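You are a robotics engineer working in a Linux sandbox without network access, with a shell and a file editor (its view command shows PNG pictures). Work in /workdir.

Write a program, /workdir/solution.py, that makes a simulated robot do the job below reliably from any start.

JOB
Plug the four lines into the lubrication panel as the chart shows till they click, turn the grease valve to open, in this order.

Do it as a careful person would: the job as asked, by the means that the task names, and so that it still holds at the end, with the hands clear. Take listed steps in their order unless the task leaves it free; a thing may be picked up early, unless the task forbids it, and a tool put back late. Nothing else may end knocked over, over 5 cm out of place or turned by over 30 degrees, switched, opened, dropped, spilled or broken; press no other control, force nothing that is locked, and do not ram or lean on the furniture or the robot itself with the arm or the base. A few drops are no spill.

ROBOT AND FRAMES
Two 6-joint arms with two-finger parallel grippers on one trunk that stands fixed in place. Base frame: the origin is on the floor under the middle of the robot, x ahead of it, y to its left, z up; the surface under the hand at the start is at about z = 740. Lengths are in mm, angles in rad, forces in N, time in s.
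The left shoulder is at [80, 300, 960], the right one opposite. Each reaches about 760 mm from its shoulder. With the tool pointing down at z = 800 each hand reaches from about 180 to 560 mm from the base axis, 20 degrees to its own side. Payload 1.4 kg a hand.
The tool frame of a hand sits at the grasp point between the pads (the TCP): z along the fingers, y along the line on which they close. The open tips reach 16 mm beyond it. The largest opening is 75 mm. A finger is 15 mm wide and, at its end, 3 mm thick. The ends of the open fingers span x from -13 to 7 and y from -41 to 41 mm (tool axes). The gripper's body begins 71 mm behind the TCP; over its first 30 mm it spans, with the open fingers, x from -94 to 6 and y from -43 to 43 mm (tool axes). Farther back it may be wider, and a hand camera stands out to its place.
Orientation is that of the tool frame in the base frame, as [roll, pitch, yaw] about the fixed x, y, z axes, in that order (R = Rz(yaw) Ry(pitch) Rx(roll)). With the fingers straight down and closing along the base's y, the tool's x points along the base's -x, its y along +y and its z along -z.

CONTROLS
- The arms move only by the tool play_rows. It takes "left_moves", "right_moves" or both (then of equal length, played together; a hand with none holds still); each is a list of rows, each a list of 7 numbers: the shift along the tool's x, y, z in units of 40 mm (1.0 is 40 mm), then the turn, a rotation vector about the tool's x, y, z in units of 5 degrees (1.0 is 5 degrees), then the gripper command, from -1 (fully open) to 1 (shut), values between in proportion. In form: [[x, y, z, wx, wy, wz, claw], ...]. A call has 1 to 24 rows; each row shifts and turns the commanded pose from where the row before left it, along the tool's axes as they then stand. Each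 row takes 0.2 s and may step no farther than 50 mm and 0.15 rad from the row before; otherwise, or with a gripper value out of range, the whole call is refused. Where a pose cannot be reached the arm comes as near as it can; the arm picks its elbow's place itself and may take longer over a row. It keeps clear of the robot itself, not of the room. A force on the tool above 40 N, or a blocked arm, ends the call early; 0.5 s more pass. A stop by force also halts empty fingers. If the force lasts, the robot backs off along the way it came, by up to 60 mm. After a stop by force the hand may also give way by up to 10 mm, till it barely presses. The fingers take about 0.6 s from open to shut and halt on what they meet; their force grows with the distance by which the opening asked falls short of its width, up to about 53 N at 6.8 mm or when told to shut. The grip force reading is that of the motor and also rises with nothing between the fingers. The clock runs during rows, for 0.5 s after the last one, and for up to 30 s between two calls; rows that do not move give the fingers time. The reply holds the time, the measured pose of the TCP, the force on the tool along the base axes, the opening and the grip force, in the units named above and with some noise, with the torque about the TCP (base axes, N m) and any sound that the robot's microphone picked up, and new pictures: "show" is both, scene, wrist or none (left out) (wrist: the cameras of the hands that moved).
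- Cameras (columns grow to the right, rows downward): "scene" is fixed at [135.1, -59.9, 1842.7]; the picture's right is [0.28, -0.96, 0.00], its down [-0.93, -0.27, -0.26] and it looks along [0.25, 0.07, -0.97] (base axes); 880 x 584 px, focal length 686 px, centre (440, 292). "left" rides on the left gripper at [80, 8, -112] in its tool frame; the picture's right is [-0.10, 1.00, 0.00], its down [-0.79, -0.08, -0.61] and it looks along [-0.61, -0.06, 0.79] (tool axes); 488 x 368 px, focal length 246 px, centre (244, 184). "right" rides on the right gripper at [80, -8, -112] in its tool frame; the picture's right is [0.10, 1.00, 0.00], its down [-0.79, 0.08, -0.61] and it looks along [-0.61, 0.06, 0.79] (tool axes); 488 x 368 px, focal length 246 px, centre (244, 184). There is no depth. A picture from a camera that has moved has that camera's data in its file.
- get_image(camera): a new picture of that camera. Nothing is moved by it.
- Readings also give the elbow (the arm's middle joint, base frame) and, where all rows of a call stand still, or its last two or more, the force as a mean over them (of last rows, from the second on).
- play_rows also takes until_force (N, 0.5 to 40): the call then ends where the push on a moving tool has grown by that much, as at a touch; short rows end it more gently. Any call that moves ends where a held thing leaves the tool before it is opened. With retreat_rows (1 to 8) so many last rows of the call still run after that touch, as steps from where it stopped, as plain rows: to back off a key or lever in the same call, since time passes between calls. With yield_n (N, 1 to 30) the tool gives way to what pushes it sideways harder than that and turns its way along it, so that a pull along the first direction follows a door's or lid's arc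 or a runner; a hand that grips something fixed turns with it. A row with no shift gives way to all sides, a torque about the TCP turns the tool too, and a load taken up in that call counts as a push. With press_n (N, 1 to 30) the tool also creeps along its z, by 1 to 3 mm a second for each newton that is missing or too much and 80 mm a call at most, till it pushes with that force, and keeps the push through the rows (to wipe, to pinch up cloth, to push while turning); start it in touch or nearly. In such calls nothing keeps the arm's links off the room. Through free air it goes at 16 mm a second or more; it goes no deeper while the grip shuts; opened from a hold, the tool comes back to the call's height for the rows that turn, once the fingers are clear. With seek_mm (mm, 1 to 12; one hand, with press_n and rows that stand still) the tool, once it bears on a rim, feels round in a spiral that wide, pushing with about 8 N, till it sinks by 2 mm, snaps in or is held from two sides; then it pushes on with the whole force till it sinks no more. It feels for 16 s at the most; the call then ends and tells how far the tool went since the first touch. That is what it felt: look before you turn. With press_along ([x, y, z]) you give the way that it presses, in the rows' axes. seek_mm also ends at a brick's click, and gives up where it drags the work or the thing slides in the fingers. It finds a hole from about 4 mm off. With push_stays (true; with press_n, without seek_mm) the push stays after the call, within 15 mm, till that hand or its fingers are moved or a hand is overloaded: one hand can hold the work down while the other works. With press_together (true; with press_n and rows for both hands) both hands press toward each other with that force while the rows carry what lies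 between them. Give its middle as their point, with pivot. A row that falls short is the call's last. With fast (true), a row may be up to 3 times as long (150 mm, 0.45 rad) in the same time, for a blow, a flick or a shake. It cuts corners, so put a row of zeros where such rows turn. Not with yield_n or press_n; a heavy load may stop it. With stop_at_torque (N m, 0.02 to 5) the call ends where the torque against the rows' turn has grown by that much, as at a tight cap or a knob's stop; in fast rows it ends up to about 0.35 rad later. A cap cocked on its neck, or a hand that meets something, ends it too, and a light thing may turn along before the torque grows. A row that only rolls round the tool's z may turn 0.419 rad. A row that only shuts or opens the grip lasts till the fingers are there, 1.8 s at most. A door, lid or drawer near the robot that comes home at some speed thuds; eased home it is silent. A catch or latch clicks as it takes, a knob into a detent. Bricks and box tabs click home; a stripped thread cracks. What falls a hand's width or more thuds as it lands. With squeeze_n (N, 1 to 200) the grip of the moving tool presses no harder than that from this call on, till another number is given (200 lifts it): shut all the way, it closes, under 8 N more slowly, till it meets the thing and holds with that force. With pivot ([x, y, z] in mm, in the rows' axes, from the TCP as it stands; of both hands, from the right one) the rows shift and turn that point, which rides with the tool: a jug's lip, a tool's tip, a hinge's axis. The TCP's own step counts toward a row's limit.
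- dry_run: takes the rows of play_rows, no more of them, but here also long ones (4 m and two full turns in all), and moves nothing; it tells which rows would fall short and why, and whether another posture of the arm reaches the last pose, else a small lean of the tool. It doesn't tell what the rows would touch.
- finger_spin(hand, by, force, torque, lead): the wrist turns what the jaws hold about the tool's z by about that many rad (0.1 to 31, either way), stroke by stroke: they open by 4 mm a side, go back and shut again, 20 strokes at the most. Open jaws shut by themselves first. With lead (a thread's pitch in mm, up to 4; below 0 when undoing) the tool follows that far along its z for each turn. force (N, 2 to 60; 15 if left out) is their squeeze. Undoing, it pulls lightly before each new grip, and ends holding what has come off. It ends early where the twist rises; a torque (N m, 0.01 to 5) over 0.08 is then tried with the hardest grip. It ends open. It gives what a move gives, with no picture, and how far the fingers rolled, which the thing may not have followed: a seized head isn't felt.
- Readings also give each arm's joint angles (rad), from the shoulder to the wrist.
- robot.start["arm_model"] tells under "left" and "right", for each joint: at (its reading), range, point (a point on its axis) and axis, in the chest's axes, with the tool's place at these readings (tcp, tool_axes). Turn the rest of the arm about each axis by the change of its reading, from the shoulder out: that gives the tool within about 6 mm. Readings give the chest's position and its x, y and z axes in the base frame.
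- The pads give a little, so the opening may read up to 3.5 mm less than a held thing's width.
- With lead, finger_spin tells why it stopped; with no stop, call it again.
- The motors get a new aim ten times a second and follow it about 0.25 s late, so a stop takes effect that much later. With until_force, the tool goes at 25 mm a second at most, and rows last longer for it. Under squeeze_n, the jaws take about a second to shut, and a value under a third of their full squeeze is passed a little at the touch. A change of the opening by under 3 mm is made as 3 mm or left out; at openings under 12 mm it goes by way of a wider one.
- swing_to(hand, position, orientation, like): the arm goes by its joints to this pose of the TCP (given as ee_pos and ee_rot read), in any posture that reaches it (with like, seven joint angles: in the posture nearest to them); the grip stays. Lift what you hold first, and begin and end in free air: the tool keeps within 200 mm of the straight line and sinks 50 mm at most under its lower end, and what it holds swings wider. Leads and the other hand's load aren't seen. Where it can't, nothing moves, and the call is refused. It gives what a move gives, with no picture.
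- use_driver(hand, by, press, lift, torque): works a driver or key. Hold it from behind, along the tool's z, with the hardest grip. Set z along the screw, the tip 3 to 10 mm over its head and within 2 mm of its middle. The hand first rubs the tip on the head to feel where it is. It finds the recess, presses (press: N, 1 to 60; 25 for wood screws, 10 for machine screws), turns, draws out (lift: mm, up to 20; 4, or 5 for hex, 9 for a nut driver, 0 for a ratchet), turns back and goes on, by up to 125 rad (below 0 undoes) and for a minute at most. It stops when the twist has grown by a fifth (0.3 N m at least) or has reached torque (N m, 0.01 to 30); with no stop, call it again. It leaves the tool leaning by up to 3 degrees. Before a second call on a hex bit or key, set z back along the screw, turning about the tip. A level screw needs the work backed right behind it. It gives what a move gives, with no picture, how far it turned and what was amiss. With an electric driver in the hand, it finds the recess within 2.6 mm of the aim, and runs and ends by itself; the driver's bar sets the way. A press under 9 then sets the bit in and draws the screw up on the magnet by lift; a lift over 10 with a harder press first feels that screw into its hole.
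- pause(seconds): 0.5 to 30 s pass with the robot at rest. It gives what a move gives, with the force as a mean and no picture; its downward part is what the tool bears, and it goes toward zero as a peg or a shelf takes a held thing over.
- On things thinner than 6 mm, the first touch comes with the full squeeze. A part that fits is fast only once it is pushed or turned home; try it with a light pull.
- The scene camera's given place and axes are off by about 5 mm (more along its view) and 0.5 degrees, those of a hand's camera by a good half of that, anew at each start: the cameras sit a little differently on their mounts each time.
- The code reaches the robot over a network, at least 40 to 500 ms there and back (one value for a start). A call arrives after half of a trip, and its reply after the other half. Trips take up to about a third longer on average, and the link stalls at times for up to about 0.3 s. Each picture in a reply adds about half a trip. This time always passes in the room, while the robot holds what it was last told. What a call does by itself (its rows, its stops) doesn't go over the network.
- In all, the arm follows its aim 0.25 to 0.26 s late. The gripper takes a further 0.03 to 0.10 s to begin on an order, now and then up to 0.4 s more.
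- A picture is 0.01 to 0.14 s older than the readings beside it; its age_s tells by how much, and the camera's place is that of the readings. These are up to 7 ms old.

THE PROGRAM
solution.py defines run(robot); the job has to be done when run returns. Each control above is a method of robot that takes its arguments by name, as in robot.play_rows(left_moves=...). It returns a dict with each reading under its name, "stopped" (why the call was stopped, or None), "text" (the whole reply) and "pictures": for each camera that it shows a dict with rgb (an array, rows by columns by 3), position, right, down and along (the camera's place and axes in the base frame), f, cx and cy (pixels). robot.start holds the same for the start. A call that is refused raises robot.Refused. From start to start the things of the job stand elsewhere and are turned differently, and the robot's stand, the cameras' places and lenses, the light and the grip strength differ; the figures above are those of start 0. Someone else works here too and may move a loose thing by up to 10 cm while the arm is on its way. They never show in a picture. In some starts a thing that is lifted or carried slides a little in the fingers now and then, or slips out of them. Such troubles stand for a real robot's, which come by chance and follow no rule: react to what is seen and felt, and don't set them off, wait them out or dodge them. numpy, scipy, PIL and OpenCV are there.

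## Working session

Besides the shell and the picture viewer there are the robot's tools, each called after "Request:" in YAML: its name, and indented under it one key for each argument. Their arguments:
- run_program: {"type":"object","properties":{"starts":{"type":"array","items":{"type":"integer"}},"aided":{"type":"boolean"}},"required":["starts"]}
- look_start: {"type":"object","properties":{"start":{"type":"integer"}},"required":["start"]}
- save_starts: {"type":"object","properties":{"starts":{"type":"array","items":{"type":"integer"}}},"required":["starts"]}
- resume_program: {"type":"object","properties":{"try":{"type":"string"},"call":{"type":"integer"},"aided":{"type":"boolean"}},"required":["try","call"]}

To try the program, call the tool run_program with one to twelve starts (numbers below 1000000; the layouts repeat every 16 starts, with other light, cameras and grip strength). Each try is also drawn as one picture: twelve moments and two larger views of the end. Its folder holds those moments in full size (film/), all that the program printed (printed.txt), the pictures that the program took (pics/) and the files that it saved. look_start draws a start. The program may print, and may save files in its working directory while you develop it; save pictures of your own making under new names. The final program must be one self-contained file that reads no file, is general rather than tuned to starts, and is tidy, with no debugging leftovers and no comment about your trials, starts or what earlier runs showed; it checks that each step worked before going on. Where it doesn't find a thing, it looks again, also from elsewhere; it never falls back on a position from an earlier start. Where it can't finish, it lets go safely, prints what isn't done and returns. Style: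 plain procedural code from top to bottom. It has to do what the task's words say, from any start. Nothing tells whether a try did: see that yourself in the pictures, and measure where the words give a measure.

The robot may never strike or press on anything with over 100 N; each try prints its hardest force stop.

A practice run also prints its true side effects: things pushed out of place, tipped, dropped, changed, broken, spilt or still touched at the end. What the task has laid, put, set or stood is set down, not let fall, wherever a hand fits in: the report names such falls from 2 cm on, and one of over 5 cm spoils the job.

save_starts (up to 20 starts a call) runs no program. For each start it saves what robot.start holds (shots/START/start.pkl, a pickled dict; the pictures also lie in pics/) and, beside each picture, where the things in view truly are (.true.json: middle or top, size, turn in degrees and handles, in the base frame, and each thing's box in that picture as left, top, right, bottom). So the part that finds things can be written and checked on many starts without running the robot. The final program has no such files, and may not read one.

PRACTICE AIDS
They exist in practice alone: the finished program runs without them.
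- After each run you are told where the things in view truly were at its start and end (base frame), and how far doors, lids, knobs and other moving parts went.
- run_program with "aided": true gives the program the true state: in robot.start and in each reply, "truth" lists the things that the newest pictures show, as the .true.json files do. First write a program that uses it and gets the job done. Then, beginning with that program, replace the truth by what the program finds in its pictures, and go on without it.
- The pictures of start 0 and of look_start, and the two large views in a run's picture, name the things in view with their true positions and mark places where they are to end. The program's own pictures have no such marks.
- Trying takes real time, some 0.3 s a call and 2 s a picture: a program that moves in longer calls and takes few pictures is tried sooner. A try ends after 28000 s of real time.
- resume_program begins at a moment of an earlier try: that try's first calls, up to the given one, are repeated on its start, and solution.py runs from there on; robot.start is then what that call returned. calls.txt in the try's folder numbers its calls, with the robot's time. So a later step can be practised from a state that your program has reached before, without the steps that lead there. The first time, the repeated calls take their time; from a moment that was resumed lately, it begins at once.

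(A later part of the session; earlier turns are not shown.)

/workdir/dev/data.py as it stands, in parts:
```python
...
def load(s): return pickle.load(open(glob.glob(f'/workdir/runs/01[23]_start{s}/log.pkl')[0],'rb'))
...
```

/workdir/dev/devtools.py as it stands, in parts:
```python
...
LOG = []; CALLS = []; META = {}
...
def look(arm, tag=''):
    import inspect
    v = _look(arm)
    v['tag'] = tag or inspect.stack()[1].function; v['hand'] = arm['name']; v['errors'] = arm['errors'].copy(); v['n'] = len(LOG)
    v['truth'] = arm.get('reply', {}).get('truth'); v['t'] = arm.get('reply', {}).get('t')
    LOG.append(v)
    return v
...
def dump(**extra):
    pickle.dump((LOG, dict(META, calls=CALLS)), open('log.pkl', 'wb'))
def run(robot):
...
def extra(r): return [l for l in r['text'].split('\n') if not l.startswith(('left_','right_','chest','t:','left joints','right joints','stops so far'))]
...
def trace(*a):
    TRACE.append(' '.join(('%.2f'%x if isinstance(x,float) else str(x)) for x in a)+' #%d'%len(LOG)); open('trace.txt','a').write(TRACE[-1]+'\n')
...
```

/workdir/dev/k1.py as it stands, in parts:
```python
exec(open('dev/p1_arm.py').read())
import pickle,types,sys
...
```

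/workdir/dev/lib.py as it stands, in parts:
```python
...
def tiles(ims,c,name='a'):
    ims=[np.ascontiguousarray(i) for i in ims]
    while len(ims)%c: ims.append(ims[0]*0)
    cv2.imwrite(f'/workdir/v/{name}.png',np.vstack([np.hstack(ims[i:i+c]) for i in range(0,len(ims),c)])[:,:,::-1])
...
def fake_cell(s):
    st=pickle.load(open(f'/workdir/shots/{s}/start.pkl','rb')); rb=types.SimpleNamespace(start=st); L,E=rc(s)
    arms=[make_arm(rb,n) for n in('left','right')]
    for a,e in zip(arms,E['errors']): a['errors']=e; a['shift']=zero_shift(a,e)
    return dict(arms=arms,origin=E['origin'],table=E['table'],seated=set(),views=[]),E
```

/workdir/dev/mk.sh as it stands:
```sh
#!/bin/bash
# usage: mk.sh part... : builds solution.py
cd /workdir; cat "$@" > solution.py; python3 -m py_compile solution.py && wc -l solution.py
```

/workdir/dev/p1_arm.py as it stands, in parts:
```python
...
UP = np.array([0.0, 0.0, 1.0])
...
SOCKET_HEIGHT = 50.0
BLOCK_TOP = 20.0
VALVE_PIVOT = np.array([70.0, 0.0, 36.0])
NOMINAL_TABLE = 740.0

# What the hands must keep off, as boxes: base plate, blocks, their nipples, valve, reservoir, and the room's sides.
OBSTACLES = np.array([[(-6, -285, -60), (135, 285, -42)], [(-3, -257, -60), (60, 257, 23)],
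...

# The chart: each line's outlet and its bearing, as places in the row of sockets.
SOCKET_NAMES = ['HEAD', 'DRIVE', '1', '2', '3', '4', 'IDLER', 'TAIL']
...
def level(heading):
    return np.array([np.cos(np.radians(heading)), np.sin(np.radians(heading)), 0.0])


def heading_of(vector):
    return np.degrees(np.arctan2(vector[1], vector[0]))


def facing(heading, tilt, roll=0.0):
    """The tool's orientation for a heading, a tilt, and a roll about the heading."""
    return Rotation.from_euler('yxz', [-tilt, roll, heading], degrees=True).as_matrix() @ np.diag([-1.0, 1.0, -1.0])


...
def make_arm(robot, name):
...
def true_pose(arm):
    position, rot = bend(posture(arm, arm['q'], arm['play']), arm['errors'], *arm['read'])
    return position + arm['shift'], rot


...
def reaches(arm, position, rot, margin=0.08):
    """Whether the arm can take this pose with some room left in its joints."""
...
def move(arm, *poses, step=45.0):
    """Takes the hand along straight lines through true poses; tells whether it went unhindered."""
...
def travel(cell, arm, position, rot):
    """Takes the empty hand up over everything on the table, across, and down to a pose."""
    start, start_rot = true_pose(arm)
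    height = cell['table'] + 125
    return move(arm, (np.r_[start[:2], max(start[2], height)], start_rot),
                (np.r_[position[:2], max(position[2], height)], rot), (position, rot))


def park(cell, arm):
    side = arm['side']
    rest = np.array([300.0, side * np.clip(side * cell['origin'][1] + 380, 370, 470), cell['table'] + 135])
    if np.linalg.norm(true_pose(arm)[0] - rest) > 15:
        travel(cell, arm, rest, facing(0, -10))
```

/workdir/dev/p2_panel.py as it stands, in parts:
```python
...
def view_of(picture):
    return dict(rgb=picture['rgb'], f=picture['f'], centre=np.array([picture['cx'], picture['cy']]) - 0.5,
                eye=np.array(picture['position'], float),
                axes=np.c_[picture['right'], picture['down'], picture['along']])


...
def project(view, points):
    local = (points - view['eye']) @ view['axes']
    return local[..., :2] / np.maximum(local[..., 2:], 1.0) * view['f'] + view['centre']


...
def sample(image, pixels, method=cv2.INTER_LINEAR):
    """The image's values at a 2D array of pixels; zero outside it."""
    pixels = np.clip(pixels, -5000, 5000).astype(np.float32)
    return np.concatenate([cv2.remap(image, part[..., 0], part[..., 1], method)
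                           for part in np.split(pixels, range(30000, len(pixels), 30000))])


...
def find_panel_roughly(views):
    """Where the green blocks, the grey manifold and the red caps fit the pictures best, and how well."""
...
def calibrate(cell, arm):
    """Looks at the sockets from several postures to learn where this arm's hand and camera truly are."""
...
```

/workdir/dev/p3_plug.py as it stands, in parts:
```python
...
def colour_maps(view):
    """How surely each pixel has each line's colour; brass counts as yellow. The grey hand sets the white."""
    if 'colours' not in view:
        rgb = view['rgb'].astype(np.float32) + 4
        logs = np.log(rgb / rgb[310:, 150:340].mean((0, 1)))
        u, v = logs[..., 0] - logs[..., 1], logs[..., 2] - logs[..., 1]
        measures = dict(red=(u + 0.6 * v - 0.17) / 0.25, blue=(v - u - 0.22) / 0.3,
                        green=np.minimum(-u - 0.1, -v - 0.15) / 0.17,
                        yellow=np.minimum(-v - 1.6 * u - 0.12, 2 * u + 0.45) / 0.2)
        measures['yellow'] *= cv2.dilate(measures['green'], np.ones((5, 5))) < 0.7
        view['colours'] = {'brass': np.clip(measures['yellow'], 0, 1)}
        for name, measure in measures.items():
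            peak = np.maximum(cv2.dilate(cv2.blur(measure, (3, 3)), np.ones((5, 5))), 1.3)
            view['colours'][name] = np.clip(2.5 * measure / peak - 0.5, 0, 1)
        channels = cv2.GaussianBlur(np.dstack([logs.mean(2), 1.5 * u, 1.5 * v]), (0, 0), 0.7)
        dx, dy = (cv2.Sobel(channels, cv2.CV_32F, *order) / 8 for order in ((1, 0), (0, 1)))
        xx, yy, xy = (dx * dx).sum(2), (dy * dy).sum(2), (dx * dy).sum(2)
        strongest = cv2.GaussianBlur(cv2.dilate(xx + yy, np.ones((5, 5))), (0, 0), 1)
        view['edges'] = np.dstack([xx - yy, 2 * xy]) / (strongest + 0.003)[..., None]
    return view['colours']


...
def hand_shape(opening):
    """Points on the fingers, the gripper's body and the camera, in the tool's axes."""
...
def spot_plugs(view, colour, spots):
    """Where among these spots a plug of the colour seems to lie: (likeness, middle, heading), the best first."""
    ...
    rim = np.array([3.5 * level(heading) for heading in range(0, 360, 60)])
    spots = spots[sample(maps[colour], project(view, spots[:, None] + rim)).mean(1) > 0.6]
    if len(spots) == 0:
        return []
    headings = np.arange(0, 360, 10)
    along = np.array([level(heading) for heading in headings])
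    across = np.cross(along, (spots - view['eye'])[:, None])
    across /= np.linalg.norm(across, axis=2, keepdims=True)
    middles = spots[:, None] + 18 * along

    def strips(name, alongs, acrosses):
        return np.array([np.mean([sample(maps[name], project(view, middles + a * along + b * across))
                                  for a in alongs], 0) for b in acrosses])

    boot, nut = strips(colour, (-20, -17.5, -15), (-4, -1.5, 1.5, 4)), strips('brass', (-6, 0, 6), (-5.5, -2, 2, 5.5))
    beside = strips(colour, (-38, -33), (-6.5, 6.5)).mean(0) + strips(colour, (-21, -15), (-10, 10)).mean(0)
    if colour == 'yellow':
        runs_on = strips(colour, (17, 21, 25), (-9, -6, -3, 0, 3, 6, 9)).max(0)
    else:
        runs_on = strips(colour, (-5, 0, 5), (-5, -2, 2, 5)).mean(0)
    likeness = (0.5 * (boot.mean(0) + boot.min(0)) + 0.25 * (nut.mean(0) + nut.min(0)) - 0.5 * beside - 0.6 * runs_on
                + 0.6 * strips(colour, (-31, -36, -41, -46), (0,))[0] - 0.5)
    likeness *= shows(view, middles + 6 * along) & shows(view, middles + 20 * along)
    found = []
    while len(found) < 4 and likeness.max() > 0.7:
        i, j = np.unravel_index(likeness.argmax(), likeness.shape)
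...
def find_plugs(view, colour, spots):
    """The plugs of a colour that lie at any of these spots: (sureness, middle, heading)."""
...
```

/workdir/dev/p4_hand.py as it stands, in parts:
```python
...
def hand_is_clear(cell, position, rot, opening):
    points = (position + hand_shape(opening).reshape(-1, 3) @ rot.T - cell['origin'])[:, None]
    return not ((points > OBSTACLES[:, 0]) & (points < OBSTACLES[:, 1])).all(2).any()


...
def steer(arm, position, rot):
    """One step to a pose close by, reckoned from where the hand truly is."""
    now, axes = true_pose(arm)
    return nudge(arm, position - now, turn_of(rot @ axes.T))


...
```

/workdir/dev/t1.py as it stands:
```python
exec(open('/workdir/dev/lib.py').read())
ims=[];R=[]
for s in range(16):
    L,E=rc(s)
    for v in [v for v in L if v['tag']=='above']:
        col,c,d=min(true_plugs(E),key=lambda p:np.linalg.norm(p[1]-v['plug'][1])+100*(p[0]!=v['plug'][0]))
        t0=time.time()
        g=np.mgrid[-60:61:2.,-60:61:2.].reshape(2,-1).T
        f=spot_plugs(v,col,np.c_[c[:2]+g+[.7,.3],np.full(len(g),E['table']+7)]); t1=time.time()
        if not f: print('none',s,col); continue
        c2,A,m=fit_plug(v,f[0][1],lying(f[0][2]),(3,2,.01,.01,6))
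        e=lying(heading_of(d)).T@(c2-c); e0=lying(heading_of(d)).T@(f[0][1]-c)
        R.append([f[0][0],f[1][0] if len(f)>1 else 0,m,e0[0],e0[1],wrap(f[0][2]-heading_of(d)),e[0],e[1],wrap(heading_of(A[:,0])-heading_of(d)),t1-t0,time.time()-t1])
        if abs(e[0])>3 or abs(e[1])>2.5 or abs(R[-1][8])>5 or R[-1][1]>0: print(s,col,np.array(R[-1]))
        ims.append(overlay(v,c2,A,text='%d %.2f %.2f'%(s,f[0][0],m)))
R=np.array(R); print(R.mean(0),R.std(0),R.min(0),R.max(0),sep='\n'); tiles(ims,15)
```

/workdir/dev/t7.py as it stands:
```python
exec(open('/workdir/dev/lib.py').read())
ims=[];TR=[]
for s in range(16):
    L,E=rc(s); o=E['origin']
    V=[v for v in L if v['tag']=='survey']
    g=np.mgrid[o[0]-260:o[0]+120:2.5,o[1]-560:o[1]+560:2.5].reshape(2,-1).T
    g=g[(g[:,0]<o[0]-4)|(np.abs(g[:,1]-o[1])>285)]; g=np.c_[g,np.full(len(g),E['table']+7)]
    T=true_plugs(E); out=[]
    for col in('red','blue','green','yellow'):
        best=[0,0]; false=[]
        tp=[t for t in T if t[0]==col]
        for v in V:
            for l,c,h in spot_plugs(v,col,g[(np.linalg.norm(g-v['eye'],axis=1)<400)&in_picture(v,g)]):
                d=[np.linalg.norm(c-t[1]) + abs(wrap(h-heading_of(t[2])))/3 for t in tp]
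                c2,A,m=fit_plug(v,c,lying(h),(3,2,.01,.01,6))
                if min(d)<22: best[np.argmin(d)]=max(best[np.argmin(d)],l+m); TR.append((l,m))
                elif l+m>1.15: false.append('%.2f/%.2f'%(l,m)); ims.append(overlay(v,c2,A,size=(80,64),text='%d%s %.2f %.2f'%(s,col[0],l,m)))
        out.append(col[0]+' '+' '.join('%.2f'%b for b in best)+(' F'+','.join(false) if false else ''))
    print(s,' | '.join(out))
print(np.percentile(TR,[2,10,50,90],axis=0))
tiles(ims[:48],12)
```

```bash
cd /workdir; python3 - <<'E'
import re
p='dev/p3_plug.py'; s=open(p).read()
s=s.replace("""            peak = np.maximum(cv2.dilate(cv2.blur(measure, (3, 3)), np.ones((5, 5))), 1.3)
""","""            peak = np.clip(cv2.dilate(cv2.blur(measure, (3, 3)), np.ones((5, 5))), 1.3, 2.5 if name == 'yellow' else 9)
""")
s=s.replace("""    middles = spots[:, None] + 18 * along

    def strips(name, alongs, acrosses):
        return np.array([np.mean([sample(maps[name], project(view, middles + a * along + b * across))
""","""    middles = spots[:, None] + 18 * along
    rays = spots - view['eye']
    overhang = 7 * np.maximum(rays @ along.T / np.abs(rays[:, 2:]), 0)[..., None]

    def strips(name, alongs, acrosses, past=0.0):
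        return np.array([np.mean([sample(maps[name], project(view, middles + (a + past) * along + b * across))
""")
s=s.replace("runs_on = strips(colour, (17, 21, 25), (-9, -6, -3, 0, 3, 6, 9)).max(0)","runs_on = strips(colour, (17, 21, 25), (-9, -6, -3, 0, 3, 6, 9), overhang).max(0)")
open(p,'w').write(s)
p='dev/devtools.py'; s=open(p).read()
s=s.replace("    pickle.dump((LOG, dict(META","    for v in LOG:\n        for k in ('colours','edges','clear'): v.pop(k,None)\n    pickle.dump((LOG, dict(META")
open(p,'w').write(s)
E
python3 - <<'E'
import pickle
L,M=pickle.load(open('/workdir/runs/014_start0/log.pkl','rb'))
for v in L:
    for k in ('colours','edges','clear'): v.pop(k,None)
pickle.dump((L,M),open('/workdir/runs/014_start0/log.pkl','wb'))
E
cat > dev/t16.py <<'E'
exec(open('/workdir/dev/lib.py').read())
L,M=pickle.load(open('/workdir/runs/014_start0/log.pkl','rb')); o=M['origin']
v=L[88]; g=np.mgrid[-60:61:2.0,-60:61:2.0,0:1].reshape(3,-1).T+o+[-147,258,-43]
print(spot_plugs(v,'yellow',g)); print(find_plugs(v,'yellow',g))
E
python3 dev/t16.py; python3 dev/t7.py; python3 dev/t1.py
```

```text
[(np.float32(1.29765), array([318.93, 320.3 , 741.72]), np.int64(40)), (np.float32(1.0176297), array([342.93, 336.3 , 741.72]), np.int64(40))]
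[(np.float32(1.6326785), array([321.95, 320.95, 741.72]), np.float64(34.50449995325235))]
0 r 2.01 1.70 | b 0.00 2.03 | g 2.08 2.06 | y 2.01 2.07 F0.74/0.53
1 r 0.00 0.00 | b 0.00 1.77 | g 2.05 0.00 F1.57/0.49 | y 0.00 0.00
2 r 2.01 1.71 | b 1.86 1.98 | g 2.00 2.05 | y 2.03 1.96 F0.76/0.48
3 r 1.76 0.00 | b 1.44 0.00 | g 1.90 2.09 | y 0.00 1.79
4 r 2.00 1.88 | b 1.58 1.72 | g 1.77 1.92 | y 2.04 2.02 F0.76/0.41,1.06/0.38
5 r 0.00 0.00 | b 0.00 2.05 | g 2.04 0.00 | y 2.06 2.01 F0.84/0.33,1.11/0.26
6 r 1.69 1.59 | b 2.04 2.05 F1.06/0.19 | g 2.12 2.16 | y 0.00 1.92 F0.95/0.26,0.84/0.49
7 r 0.00 0.00 | b 1.94 0.00 | g 1.94 0.00 | y 1.83 2.08
8 r 1.96 1.86 | b 1.72 1.89 | g 1.94 2.05 | y 1.99 2.01 F1.13/0.33,0.74/0.56,0.90/0.34,0.70/0.45
9 r 0.00 1.89 | b 1.82 0.00 | g 1.63 1.98 | y 1.91 0.00
10 r 1.87 2.02 | b 1.62 0.00 | g 1.58 1.98 | y 2.08 1.97 F1.07/0.27
11 r 1.75 1.86 | b 1.65 1.57 | g 2.05 2.14 | y 2.00 1.96 F0.74/0.45
12 r 0.00 1.71 | b 0.00 1.80 | g 1.94 1.49 | y 1.97 1.48 F1.04/0.16,0.90/0.36
13 r 0.00 1.93 | b 2.11 1.93 | g 1.90 1.75 | y 1.90 1.34 F0.74/0.47
14 r 2.14 1.77 | b 1.69 1.77 | g 2.00 2.16 | y 0.00 2.03 F0.83/0.37,0.83/0.42,0.71/0.46
15 r 0.00 1.99 | b 0.00 0.00 | g 1.77 1.46 | y 0.00 1.25
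[[0.88 0.31]
 [1.13 0.39]
 [1.43 0.47]
 [1.56 0.55]]
0 yellow [1.46 0.   0.4  4.3  1.3  0.   4.58 1.25 0.18 0.04 0.1 ]
0 green [ 1.15  0.    0.4   4.3   1.3   0.    4.43  1.08 -0.88  0.03  0.1 ]
0 yellow [ 1.6   0.    0.41  7.7  -1.3   0.    3.63  0.3   0.41  0.05  0.09]
0 green [1.59 0.   0.56 9.7  0.7  0.   5.6  1.3  0.02 0.04 0.09]
1 blue [ 1.6   0.    0.55  7.72  0.38 -2.39  6.02  1.05 -0.97  0.03  0.1 ]
1 green [1.6  0.   0.51 9.7  2.7  0.   6.5  2.47 0.86 0.03 0.1 ]
2 yellow [ 1.57  0.81  0.39  0.33 -0.69  2.39  0.44 -1.04 -0.21  0.04  0.1 ]
3 red [ 1.59  0.    0.56  1.96 -4.21 -2.87 -1.39 -2.9  -0.28  0.03  0.1 ]
3 yellow [ 1.6   0.87  0.51 -6.3  -1.3   0.   -1.8  -2.02 -1.07  0.04  0.1 ]
4 yellow [ 1.6   0.8   0.42  4.23 -1.05 -4.76  3.38 -1.17 -1.45  0.04  0.08]
4 green [ 1.2   0.    0.45  2.18  1.49  4.76  4.34 -0.36  0.9   0.02  0.07]
4 yellow [ 1.53  0.74  0.44  1.64 -1.37 -2.39  3.7  -0.01  1.3   0.03  0.09]
5 yellow [ 1.6   0.81  0.51  3.5  -2.54 -4.62  4.79 -1.63 -2.63  0.03  0.07]
5 green [ 1.6   0.    0.56  5.69 -2.54  0.54  4.06 -2.55 -1.29  0.02  0.07]
6 blue [ 1.41  0.    0.48  4.27 -0.88 -2.39  3.71 -0.28  1.1   0.02  0.06]
6 yellow [ 1.6   0.86  0.47  1.77  1.5  -1.77  0.62  1.14  0.16  0.03  0.06]
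7 blue [ 1.6   0.    0.48  6.3  -2.7   0.    2.83 -2.69  1.39  0.02  0.06]
7 green [ 1.58  0.    0.45  6.18 -2.96 -2.39  3.23 -1.62 -0.01  0.02  0.06]
8 yellow [ 1.58  0.85  0.45 -0.31 -1.54 -2.26  3.74 -0.47  0.2   0.04  0.1 ]
8 green [1.48 0.   0.43 4.24 1.49 2.49 4.35 1.49 1.8  0.03 0.09]
8 yellow [ 1.58  0.83  0.43 -0.36  0.67  4.76  1.36 -0.11  1.18  0.04  0.09]
8 green [ 1.59  0.    0.53  5.7   0.7   0.    3.04 -0.19 -0.93  0.03  0.09]
10 yellow [1.31 0.   0.36 4.18 1.65 4.76 4.91 1.34 0.34 0.03 0.09]
10 green [ 1.14  0.    0.42  6.27 -0.96 -2.39  6.18  0.16  0.65  0.03  0.09]
10 yellow [ 1.59  0.89  0.45 -4.51  2.33  4.76 -0.07  1.96  1.95  0.04  0.1 ]
11 yellow [ 1.56  0.83  0.41 -1.82 -1.98 -5.24  3.21 -0.76  0.11  0.04  0.09]
11 red [ 1.59  0.    0.5   9.7   0.7   0.    4.86  0.28 -1.08  0.03  0.09]
11 green [ 1.54  0.    0.54  7.7  -1.3   0.    4.25 -0.47  0.    0.03  0.08]
12 green [ 1.22  0.    0.41  3.5  -2.54 -4.62  3.57 -1.05 -1.16  0.02  0.07]
12 blue [ 1.46  0.    0.51  3.73  0.55 -2.39  3.    2.03  0.38  0.02  0.08]
13 yellow [ 1.59  0.79  0.53  6.03 -0.33  2.87  4.62 -0.53  1.4   0.03  0.07]
13 blue [ 1.52  0.    0.52  6.22 -1.22 -4.76  3.72  0.25 -0.1   0.02  0.07]
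13 green [ 1.6   0.    0.53  6.27 -0.96 -2.39  3.58 -0.71  2.02  0.02  0.07]
14 green [ 1.21  0.    0.42  4.3  -0.7   0.    4.3  -0.21 -1.05  0.03  0.09]
14 yellow [ 1.56  0.9   0.49 -4.52 -0.8  -5.24  2.12 -0.15 -0.14  0.04  0.1 ]
[ 1.48  0.1   0.47  3.35 -0.21 -0.33  1.88 -0.04  0.07  0.03  0.08]
[0.15 0.27 0.06 2.91 1.54 3.02 1.88 1.12 1.14 0.01 0.01]
[ 1.03  0.    0.34 -6.3  -4.21 -7.13 -2.71 -2.9  -3.33  0.02  0.06]
[1.6  0.9  0.58 9.7  3.16 5.24 6.5  2.47 2.69 0.05 0.1 ]
```

```bash
cd /workdir; cat > dev/t17.py <<'E'
exec(open('/workdir/dev/lib.py').read())
OBSTACLES=np.array([[(-6, -285, -60), (135, 285, -42)], [(-3, -257, -60), (60, 257, 22)],
                      [(10, -240, -60), (40, -135, 40)],[(10, 135, -60), (40, 240, 40)],
                      [(40, 75, -60), (115, 145, 108)]],float)
seen=set()
for s in range(16):
    cell,E=fake_cell(s); o=cell['origin']; piv=o+VALVE_PIVOT
    out=[]
    for a in cell['arms']:
      for r in (45,58):
        row=''
        for th in (-90,-60,-30,0,8):
            tip=piv+r*level(th)-15*level(th+90)-9*UP
            az=heading_of(tip-a['points'][0]); ok=[]
            for t in (25,30,35,40,45,50,55,60):
                rot=facing(az,t); pos=tip-rot@[7,0,16]
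                if reaches(a,pos,rot): ok.append(t if hand_is_clear(cell,pos,rot,0) else -t)
            row+='%4d'%ok[0] if ok else '   .'
        out.append(a['name'][0]+str(r)+row)
    print(s,piv[:2].round(),' | '.join(out))
print(cell['arms'][0]['limits'])
E
python3 dev/t17.py
```

```text
0 [537.  61.] l45  25  30  30  30  30 | l58  25  30  35  35  35 | r45  30  35  40  45  45 | r58  30  35  40  50  50
1 [587. 111.] l45  30  35  35  40  40 | l58  30  35  40  40  40 | r45  45  50 -55 -60 -60 | r58  40  50 -55   .   .
2 [486.  60.] l45  25  25  25  25  25 | l58  25  25  25  25  25 | r45  25  25  25  30  30 | r58  25  25  25  35  35
3 [588.   9.] l45  40  40  45  45  45 | l58  40  45  50  50  50 | r45  25  30  35  40  40 | r58  25  30  40  45  45
4 [537. -40.] l45  35  40  40  40 -40 | l58  35  45  45  45 -45 | r45  25  25  25  30  30 | r58  25  25  25  30  30
5 [588. -91.] l45  50  55 -60 -60 -60 | l58  55 -60   . -60 -60 | r45  25  25  30  35  35 | r58  25  30  35  40  40
6 [537. -40.] l45  35  40  45  45  45 | l58  40  45  50  45 -45 | r45  25  25  25  30  30 | r58  25  25  30  35  35
7 [588.   9.] l45  40  45  45  45  45 | l58  40  45  50  50  50 | r45  30  35  40  45  45 | r58  25  35  40  45  45
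8 [537.  10.] l45  30  35  35  35  35 | l58  30  35  40  40  40 | r45  25  25  30  35  35 | r58  25  25  30  35  35
9 [588.  60.] l45  30  35  35  35  35 | l58  30  35  40  40  40 | r45  35  40  45  50  50 | r58  35  40  45  50 -55
10 [536.  60.] l45  25  25  30  30  30 | l58  25  30  35  35  30 | r45  30  30  35  40  45 | r58  25  30  40  45  45
11 [588.  10.] l45  35  40  45  45  45 | l58  40  45  50  50  45 | r45  25  30  35  40  40 | r58  25  30  40  45  45
12 [588.  10.] l45  40  40  45  45  45 | l58  40  45  50  50  50 | r45  30  35  40  45  45 | r58  30  35  40  50  50
13 [588. -40.] l45  45  50  50 -55 -50 | l58  45  50 -55 -55 -55 | r45  25  30  40  40  45 | r58  25  35  40  45  45
14 [487.  60.] l45  25  25  25  25  25 | l58  25  25  25  25  25 | r45  25  25  30  35  35 | r58  25  25  30  35  35
15 [589.  61.] l45  30  35  40  40  40 | l58  35  40  40  45  40 | r45  35  40  45  50  50 | r58  30  40  45  50 -55
[[-2.58  3.02]
 [-1.54  2.06]
 [ 0.03  3.05]
 [-1.54  1.54]
 [ 0.03  3.11]
 [-2.06  2.06]]
```

```bash
cd /workdir; python3 - <<'E'
p='dev/p1_arm.py'; s=open(p).read()
a=s.index('# What the hands must keep off'); b=s.index('# The chart:')
s=s[:a]+'''# What the hands must keep off, as boxes: base plate, blocks, their nipples, reservoir, and the room's sides.
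OBSTACLES = np.array([[(-6, -285, -60), (135, 285, -42)], [(-3, -257, -60), (60, 257, 22)],
                      [(10, -240, -60), (40, -135, 40)], [(10, 135, -60), (40, 240, 40)],
                      [(40, 75, -60), (115, 145, 108)], [(-500, 545, -60), (500, 900, 900)],
                      [(-500, -900, -60), (500, -560, 100)]], float)

'''+s[b:]
s=s.replace("BLOCK_TOP = 20.0\n","").replace("VALVE_PIVOT = np.array([70.0, 0.0, 36.0])\n","VALVE_PIVOT = np.array([70.0, 0.0, 36.0])\nLEVER_HALF_WIDTH = 10.0\n")
open(p,'w').write(s)
E
cat > dev/p6_valve.py <<'E'
# ---------------------------------------------------------------- the valve

def valve_angle(cell, arm):
    """Looks at the valve: how far its red lever stands from shut, or None where it isn't seen."""
    pivot, angles = cell['origin'] + VALVE_PIVOT + 4 * UP, np.arange(-10, 101)
    along = np.array([level(angle - 90) for angle in angles])[:, None]
    radii = np.arange(25, 66, 4)[:, None]
    arm['opening'] = 0
    for back, aside in ((130, 0), (110, 50), (150, -40)):
        position = np.array([pivot[0] - back, pivot[1] + arm['side'] * aside, cell['table'] + 140])
        travel(cell, arm, position, facing(heading_of(position - arm['points'][0]) / 2, 8))
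        view = look(arm)
        left, middle, right = (np.mean([sample(colour_maps(view)['red'],
                                               project(view, pivot + radii * along + b * np.cross(UP, along))).mean(1)
                                        for b in strip], 0) for strip in ((-16, -13), (-8, -4, 0, 4, 8), (13, 16)))
        likeness = middle - 0.5 * (left + right)
        trace('valve', angles[likeness.argmax()], float(likeness.max()))
        if likeness.max() > 0.5:
            return angles[likeness > likeness.max() - 0.05].mean()
    return None


def lever_pose(cell, arm, angle):
    """The hand's pose with its shut fingertips against the lever at this angle, as upright as the arm allows."""
    along, onward = level(angle - 90), level(angle)
    touch = cell['origin'] + VALVE_PIVOT + 55 * along - LEVER_HALF_WIDTH * onward - 8 * UP
    for tilt in range(25, 51, 5):
        rot = facing(heading_of(touch - arm['points'][0]), tilt)
        tips = hand_shape(0)[0] @ rot.T
        position = touch - tips.mean(0) - ((tips - tips.mean(0)) @ onward).max() * onward
        if reaches(arm, position, rot):
            return position, rot, tilt
    return position, rot, 90


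def open_valve(cell):
    """Pushes the lever round by a quarter turn, and looks whether it stands open."""
    arm = min(cell['arms'], key=lambda arm: sum(lever_pose(cell, arm, angle)[2] for angle in (0, 45, 90)))
    angle = valve_angle(cell, arm)
    for beyond in (4, 8, 12):
        if angle is None or angle > 86:
            break
        position, rot, _ = lever_pose(cell, arm, angle - 9)
        travel(cell, arm, position + 35 * UP, rot)
        for above in (18, 6, 0):
            steer(arm, position + above * UP, rot)
        for angle in np.r_[np.arange(angle - 2, 90, 7), 90 + beyond, 90 + beyond]:
            position, rot, _ = lever_pose(cell, arm, angle)
            reply = steer(arm, position, rot)
            trace('lever', float(angle), _, true_pose(arm)[0] - position, arm['aim'][0] - arm['read'][0], arm['force'], extra(reply))
        position, rot = true_pose(arm)
        move(arm, (position - 8 * level(90), rot), (position - 8 * level(90) + 50 * UP, rot), step=15)
        angle = valve_angle(cell, arm)
    park(cell, arm)
    return angle is not None and angle > 86


E
cat > dev/e12.py <<'E'
def run2(robot):
    st=robot.start
    cell=dict(arms=[make_arm(robot,'left'),make_arm(robot,'right')],seated=set())
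    o,s=find_panel_roughly([view_of(st['pictures']['scene'])])
    cell['origin']=cell['rough_origin']=o; cell['table']=NOMINAL_TABLE
    for arm in cell['arms']: calibrate(cell,arm)
    o=cell['origin']; META.update(origin=o,table=cell['table'],errors=[a['errors'] for a in cell['arms']])
    print(open_valve(cell))
E
dev/mk.sh dev/p[1-6]_*.py dev/devtools.py dev/e12.py
```

```text
1018 solution.py
```

Request:
run_program:
  starts: [2,7]
  aided: true

```text
start 2: the program ran to its end; ended at 65 s after 37 calls; force stops 0; side effects: none; picture: runs/015_start2/film.png
truly, at the start (base frame, mm): red grease line middle [406.0, -74.0, 744.0]; red line plug middle [406.0, 180.0, 747.0], turned 91.0 degrees; red line plug middle [404.0, -328.0, 747.0], turned 81.0 degrees; yellow grease line middle [394.0, 42.0, 744.0]; yellow line plug middle [402.0, 296.0, 747.0], turned 95.0 degrees; yellow line plug middle [386.0, -212.0, 747.0], turned 87.0 degrees; blue grease line middle [331.0, 26.0, 744.0]; blue line plug middle [345.0, 280.0, 747.0], turned 86.0 degrees; blue line plug middle [317.0, -227.0, 747.0], turned 86.0 degrees; green grease line middle [227.0, -15.0, 744.0]; green line plug middle [239.0, 238.0, 747.0], turned 89.0 degrees; green line plug middle [216.0, -269.0, 747.0], turned 88.0 degrees; grease valve middle [490.0, 17.0, 826.0], turned to 0.0 degrees (shut 0.0, open 90.0); safety goggles middle [450.0, -630.0, 672.0], turned -60.0 degrees; grease line chart middle [750.0, 94.0, 873.0], turned -82.0 degrees
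truly, at the end (base frame, mm): red grease line middle [406.0, -74.0, 744.0]; red line plug middle [406.0, 180.0, 747.0], turned 91.0 degrees; red line plug middle [404.0, -328.0, 747.0], turned 81.0 degrees; yellow grease line middle [394.0, 42.0, 744.0]; yellow line plug middle [402.0, 296.0, 747.0], turned 95.0 degrees; yellow line plug middle [386.0, -212.0, 747.0], turned 87.0 degrees; blue grease line middle [331.0, 26.0, 744.0]; blue line plug middle [345.0, 280.0, 747.0], turned 86.0 degrees; blue line plug middle [317.0, -227.0, 747.0], turned 86.0 degrees; green grease line middle [227.0, -15.0, 744.0]; green line plug middle [239.0, 238.0, 747.0], turned 89.0 degrees; green line plug middle [216.0, -269.0, 747.0], turned 88.0 degrees; grease valve middle [490.0, 17.0, 826.0], turned to 0.0 degrees (shut 0.0, open 90.0); safety goggles middle [450.0, -630.0, 672.0], turned -60.0 degrees
truly, parts that move: grease valve turns from 0 (shut) to 90 (open) degrees: 0 at the start, 0 to 0 on the way, 0 at the end
False

start 7: the program ran to its end; ended at 77 s after 37 calls; force stops 0; side effects: none; picture: runs/015_start7/film.png
truly, at the start (base frame, mm): red grease line middle [454.0, -115.0, 744.0]; red line plug middle [459.0, 137.0, 747.0], turned 51.0 degrees; red line plug middle [485.0, -363.0, 747.0], turned 118.0 degrees; yellow grease line middle [413.0, 51.0, 745.0]; yellow line plug middle [479.0, 294.0, 747.0], turned -97.0 degrees; yellow line plug middle [376.0, -198.0, 747.0], turned 126.0 degrees; blue grease line middle [471.0, 123.0, 744.0]; blue line plug middle [442.0, 375.0, 747.0], turned 85.0 degrees; blue line plug middle [509.0, -128.0, 747.0], turned 97.0 degrees; green grease line middle [413.0,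 29.0, 747.0]; green line plug middle [385.0, 278.0, 747.0], turned 76.0 degrees; green line plug middle [498.0, -208.0, 747.0], turned -85.0 degrees; grease valve middle [590.0, -33.0, 826.0], turned to 0.0 degrees (shut 0.0, open 90.0)
truly, at the end (base frame, mm): red grease line middle [454.0, -115.0, 744.0]; red line plug middle [459.0, 137.0, 747.0], turned 51.0 degrees; red line plug middle [485.0, -363.0, 747.0], turned 118.0 degrees; yellow grease line middle [413.0, 51.0, 745.0]; yellow line plug middle [479.0, 294.0, 747.0], turned -97.0 degrees; yellow line plug middle [376.0, -198.0, 747.0], turned 126.0 degrees; blue grease line middle [471.0, 123.0, 744.0]; blue line plug middle [442.0, 375.0, 747.0], turned 85.0 degrees; blue line plug middle [509.0, -128.0, 747.0], turned 97.0 degrees; green grease line middle [413.0, 29.0, 747.0]; green line plug middle [385.0, 278.0, 747.0], turned 76.0 degrees; green line plug middle [498.0, -208.0, 747.0], turned -85.0 degrees; grease valve middle [590.0, -33.0, 826.0], turned to 0.0 degrees (shut 0.0, open 90.0); safety goggles middle [550.0, -680.0, 672.0], turned -60.0 degrees
truly, parts that move: grease valve turns from 0 (shut) to 90 (open) degrees: 0 at the start, 0 to 0 on the way, 0 at the end
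False
```

```bash
cd /workdir; cat runs/015_start*/trace.txt; cat > dev/t18.py <<'E'
exec(open('/workdir/dev/lib.py').read())
ims=[]
for s in (2,7):
    L,M=pickle.load(open(f'/workdir/runs/015_start{s}/log.pkl','rb')); o=M['origin']; print(o)
    v=[v for v in L if v['tag']=='valve_angle'][0]
    im=v['rgb'].copy()
    for p in project(v,o+VALVE_PIVOT+4*UP+np.array([[0,0,0],[10,-25,0],[-10,-25,0],[10,-65,0],[-10,-65,0]])): cv2.circle(im,tuple(p.round().astype(int).tolist()),1,(0,255,255),-1)
    u=project(v,o+VALVE_PIVOT)
    ims.append(cv2.resize(cv2.getRectSubPix(im,(200,120),tuple(map(float,u))),None,fx=3,fy=3))
    ims.append(cv2.resize(cv2.getRectSubPix(np.dstack([(colour_maps(v)['red']*255).astype(np.uint8)]*3),(200,120),tuple(map(float,u))),None,fx=3,fy=3))
tiles(ims,2)
E
python3 dev/t18.py
```

```text
valve 14 0.01 #15
valve -10 0.30 #16
valve 0 0.27 #17
valve -10 0.00 #15
valve -6 0.28 #16
valve -8 0.01 #17
[416.99  59.74 786.49]
[518.83  10.77 786.45]
```

View /workdir/v/a.png

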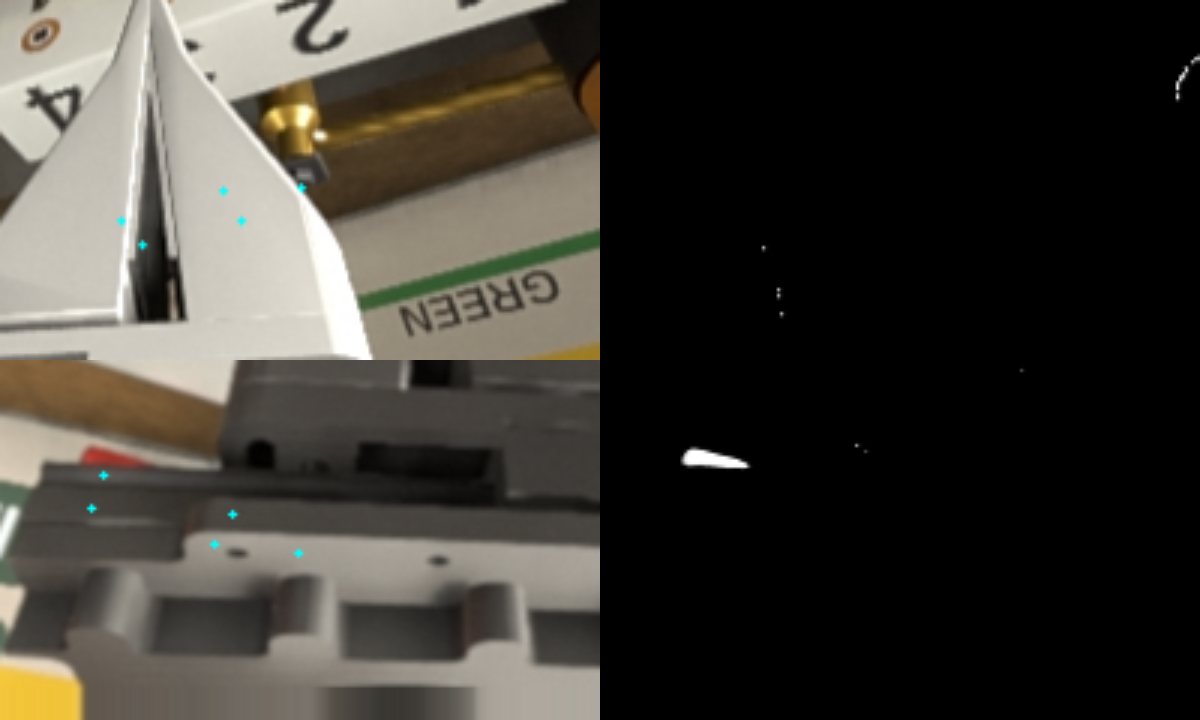

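```bash
cd /workdir; python3 - <<'E'
p='dev/p6_valve.py'; s=open(p).read()
s=s.replace("""    for back, aside in ((130, 0), (110, 50), (150, -40)):
        position = np.array([pivot[0] - back, pivot[1] + arm['side'] * aside, cell['table'] + 140])
        travel(cell, arm, position, facing(heading_of(position - arm['points'][0]) / 2, 8))
""","""    for offset in ((-10, -10, 85), (-25, 0, 110), (0, -30, 70)):
        travel(cell, arm, pivot + offset, facing(heading_of(pivot - arm['points'][0]), 40))
""")
open(p,'w').write(s)
E
dev/mk.sh dev/p[1-6]_*.py dev/devtools.py dev/e12.py
```

```text
1017 solution.py
```

Request:
run_program:
  starts: [2,7]

```text
start 2: the program ran to its end; ended at 80 s after 56 calls; force stops 0; side effects: none; picture: runs/016_start2/film.png
truly, at the start (base frame, mm): red grease line middle [406.0, -74.0, 744.0]; red line plug middle [406.0, 180.0, 747.0], turned 91.0 degrees; red line plug middle [404.0, -328.0, 747.0], turned 81.0 degrees; yellow grease line middle [394.0, 42.0, 744.0]; yellow line plug middle [402.0, 296.0, 747.0], turned 95.0 degrees; yellow line plug middle [386.0, -212.0, 747.0], turned 87.0 degrees; blue grease line middle [331.0, 26.0, 744.0]; blue line plug middle [345.0, 280.0, 747.0], turned 86.0 degrees; blue line plug middle [317.0, -227.0, 747.0], turned 86.0 degrees; green grease line middle [227.0, -15.0, 744.0]; green line plug middle [239.0, 238.0, 747.0], turned 89.0 degrees; green line plug middle [216.0, -269.0, 747.0], turned 88.0 degrees; grease valve middle [490.0, 17.0, 826.0], turned to 0.0 degrees (shut 0.0, open 90.0); safety goggles middle [450.0, -630.0, 672.0], turned -60.0 degrees; grease line chart middle [750.0, 94.0, 873.0], turned -82.0 degrees
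truly, at the end (base frame, mm): red grease line middle [406.0, -74.0, 744.0]; red line plug middle [406.0, 180.0, 747.0], turned 91.0 degrees; red line plug middle [404.0, -328.0, 747.0], turned 81.0 degrees; yellow grease line middle [394.0, 42.0, 744.0]; yellow line plug middle [402.0, 296.0, 747.0], turned 95.0 degrees; yellow line plug middle [386.0, -212.0, 747.0], turned 87.0 degrees; blue grease line middle [331.0, 26.0, 744.0]; blue line plug middle [345.0, 280.0, 747.0], turned 86.0 degrees; blue line plug middle [317.0, -227.0, 747.0], turned 86.0 degrees; green grease line middle [227.0, -15.0, 744.0]; green line plug middle [239.0, 238.0, 747.0], turned 89.0 degrees; green line plug middle [216.0, -269.0, 747.0], turned 88.0 degrees; grease valve middle [533.0, 60.0, 826.0], turned to 90.0 degrees (shut 0.0, open 90.0); safety goggles middle [450.0, -630.0, 672.0], turned -60.0 degrees
truly, parts that move: grease valve turns from 0 (shut) to 90 (open) degrees: 0 at the start, 0 to 90 on the way, 90 at the end
True

start 7: the program ran to its end; ended at 97 s after 56 calls; force stops 0; side effects: none; picture: runs/016_start7/film.png
truly, at the start (base frame, mm): red grease line middle [454.0, -115.0, 744.0]; red line plug middle [459.0, 137.0, 747.0], turned 51.0 degrees; red line plug middle [485.0, -363.0, 747.0], turned 118.0 degrees; yellow grease line middle [413.0, 51.0, 745.0]; yellow line plug middle [479.0, 294.0, 747.0], turned -97.0 degrees; yellow line plug middle [376.0, -198.0, 747.0], turned 126.0 degrees; blue grease line middle [471.0, 123.0, 744.0]; blue line plug middle [442.0, 375.0, 747.0], turned 85.0 degrees; blue line plug middle [509.0, -128.0, 747.0], turned 97.0 degrees; green grease line middle [413.0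, 29.0, 747.0]; green line plug middle [385.0, 278.0, 747.0], turned 76.0 degrees; green line plug middle [498.0, -208.0, 747.0], turned -85.0 degrees; grease valve middle [590.0, -33.0, 826.0], turned to 0.0 degrees (shut 0.0, open 90.0)
truly, at the end (base frame, mm): red grease line middle [454.0, -115.0, 744.0]; red line plug middle [459.0, 137.0, 747.0], turned 51.0 degrees; red line plug middle [485.0, -363.0, 747.0], turned 118.0 degrees; yellow grease line middle [413.0, 51.0, 745.0]; yellow line plug middle [479.0, 294.0, 747.0], turned -97.0 degrees; yellow line plug middle [376.0, -198.0, 747.0], turned 126.0 degrees; blue grease line middle [471.0, 123.0, 744.0]; blue line plug middle [442.0, 375.0, 747.0], turned 85.0 degrees; blue line plug middle [509.0, -128.0, 747.0], turned 97.0 degrees; green grease line middle [413.0, 29.0, 747.0]; green line plug middle [385.0, 278.0, 747.0], turned 76.0 degrees; green line plug middle [498.0, -208.0, 747.0], turned -85.0 degrees; grease valve middle [633.0, 10.0, 826.0], turned to 90.0 degrees (shut 0.0, open 90.0); safety goggles middle [550.0, -680.0, 672.0], turned -60.0 degrees
truly, parts that move: grease valve turns from 0 (shut) to 90 (open) degrees: 0 at the start, 0 to 90 on the way, 90 at the end
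True
```

```bash
cd /workdir; cat runs/016_start*/trace.txt | cut -c1-150; sed -i 's/015_/016_/; s/\[0\]$/[-1]/' dev/t18.py; python3 dev/t18.py
```

```text
valve -4 0.73 #15
lever -6.50 25 [-1.59 -0.33 -2.25] [ 1.16 -1.13 -0.73] [-5.1  4.2  0. ] [] #15
lever 0.50 25 [-1.04 -1.28  0.94] [ 2.15  0.1  -1.78] [-7.4  6.1 -0.5] [] #15
lever 7.50 25 [-7.18  0.84  0.87] [ 9.34 -0.76 -2.62] [-9.9  6.5  1.5] [] #15
lever 14.50 25 [-2.39  0.96  0.69] [11.68 -1.83 -3.49] [-12.5   7.2   3.1] [] #15
lever 21.50 25 [-0.33  0.84  0.06] [11.93 -2.76 -3.68] [-10.6   5.2   2.3] [] #15
lever 28.50 25 [ 2.81 -2.35 -2.81] [ 9.06 -0.5  -1.04] [ 2.1 -2.7  0.9] [] #15
lever 35.50 25 [-3.9  -3.85 -2.59] [12.98  3.32  1.58] [-5.9  1.4 -1. ] [] #15
lever 42.50 25 [-2.38 -2.66 -2.85] [15.38  5.89  4.36] [-8.3  2.5 -1. ] [] #15
lever 49.50 25 [-1.62 -1.99 -2.61] [17.01  7.77  6.91] [-9.2  3.  -0.3] [] #15
lever 56.50 25 [3.56 1.39 2.88] [13.48  6.21  3.93] [-2.4 -0.6 -1.1] [] #15
lever 63.50 25 [-0.91 -3.34  2.19] [14.39  9.54  1.75] [-5.  -0.4  0.2] [] #15
lever 70.50 25 [-2.14 -4.56  1.98] [16.56 14.09 -0.25] [-10.5   1.8   0.3] [] #15
lever 77.50 25 [ 0.29 -2.06  2.38] [16.32 16.01 -2.63] [-0.2 -2.9  1.6] [] #15
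lever 84.50 25 [7.99 2.78 0.67] [ 8.36 13.05 -3.4 ] [ 6.9 -5.6  0.6] [] #15
lever 94.00 25 [ 5.24 -4.76  0.69] [ 3.13 17.83 -4.07] [ 3.6 -4.7  1.6] [] #15
lever 94.00 25 [ 5.05 -3.98  0.9 ] [-1.91 21.8  -4.96] [ 5.3 -6.1  0.3] [] #15
valve 91 1.00 #16
valve -2 0.79 #15
lever -4.00 25 [-1.18 -0.21 -3.37] [ 1.2  -2.1  -1.31] [-12.   -6.2   0.9] [] #15
lever 3.00 25 [-2.5  -0.67 -0.53] [ 3.71 -1.23 -0.84] [-15.   -5.3  -0.5] [] #15
lever 10.00 25 [-8.26  0.18  0.2 ] [11.98 -1.36 -0.9 ] [-5.9 -0.9  0.7] [] #15
lever 17.00 30 [ 2.99  1.58 -0.46] [ 9.02 -2.58 -1.89] [8.1 4.7 2.4] [] #15
lever 24.00 30 [-3.42  0.81 -1.01] [12.41 -3.39 -0.82] [7.7 3.5 2.5] [] #15
lever 31.00 30 [-0.71  1.67 -1.31] [13.13 -4.89  0.29] [-1.8  1.9  1.1] [] #15
lever 38.00 35 [ 1.05  3.24 -2.48] [12.18 -7.96  1.71] [-7.4 -3.3  0.9] [] #15
lever 45.00 35 [ 5.73 -8.03 -1.15] [6.52 0.41 2.6 ] [-5.6 -2.2 -0.1] [] #15
lever 52.00 35 [ 0.3  -9.15 -1.29] [7.16 7.36 4.15] [-14.3  -7.4  -0.2] [] #15
lever 59.00 35 [ 3.23 -5.99 -0.14] [ 4.   13.4   3.94] [7.7 1.8 0.9] [] #15
lever 66.00 40 [ 6.57 -0.92 -0.54] [-2.28 14.4   3.3 ] [ 3.7  0.1 -1.4] [] #15
lever 73.00 40 [ 1.62 -6.69 -1.92] [-3.94 21.06  5.34] [-13.6  -8.1  -0.4] [] #15
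lever 80.00 40 [ 2.12 -5.7  -0.57] [-5.99 26.73  5.86] [ 5.8 -1.1 -0.1] [] #15
lever 87.00 45 [ 5.25  3.15 -1.87] [-10.85  23.64   6.45] [-8.4 -6.7  0.5] [] #15
lever 94.00 45 [-3.45  1.41 -0.14] [-7.49 22.02  6.92] [-12.8 -10.1   0.3] [] #15
lever 94.00 45 [-2.66  1.51  1.01] [-4.84 20.51  5.86] [11.7  2.6  1.1] [] #15
valve 90 1.00 #16
[417.5   59.64 787.52]
[517.94   9.75 785.96]
```

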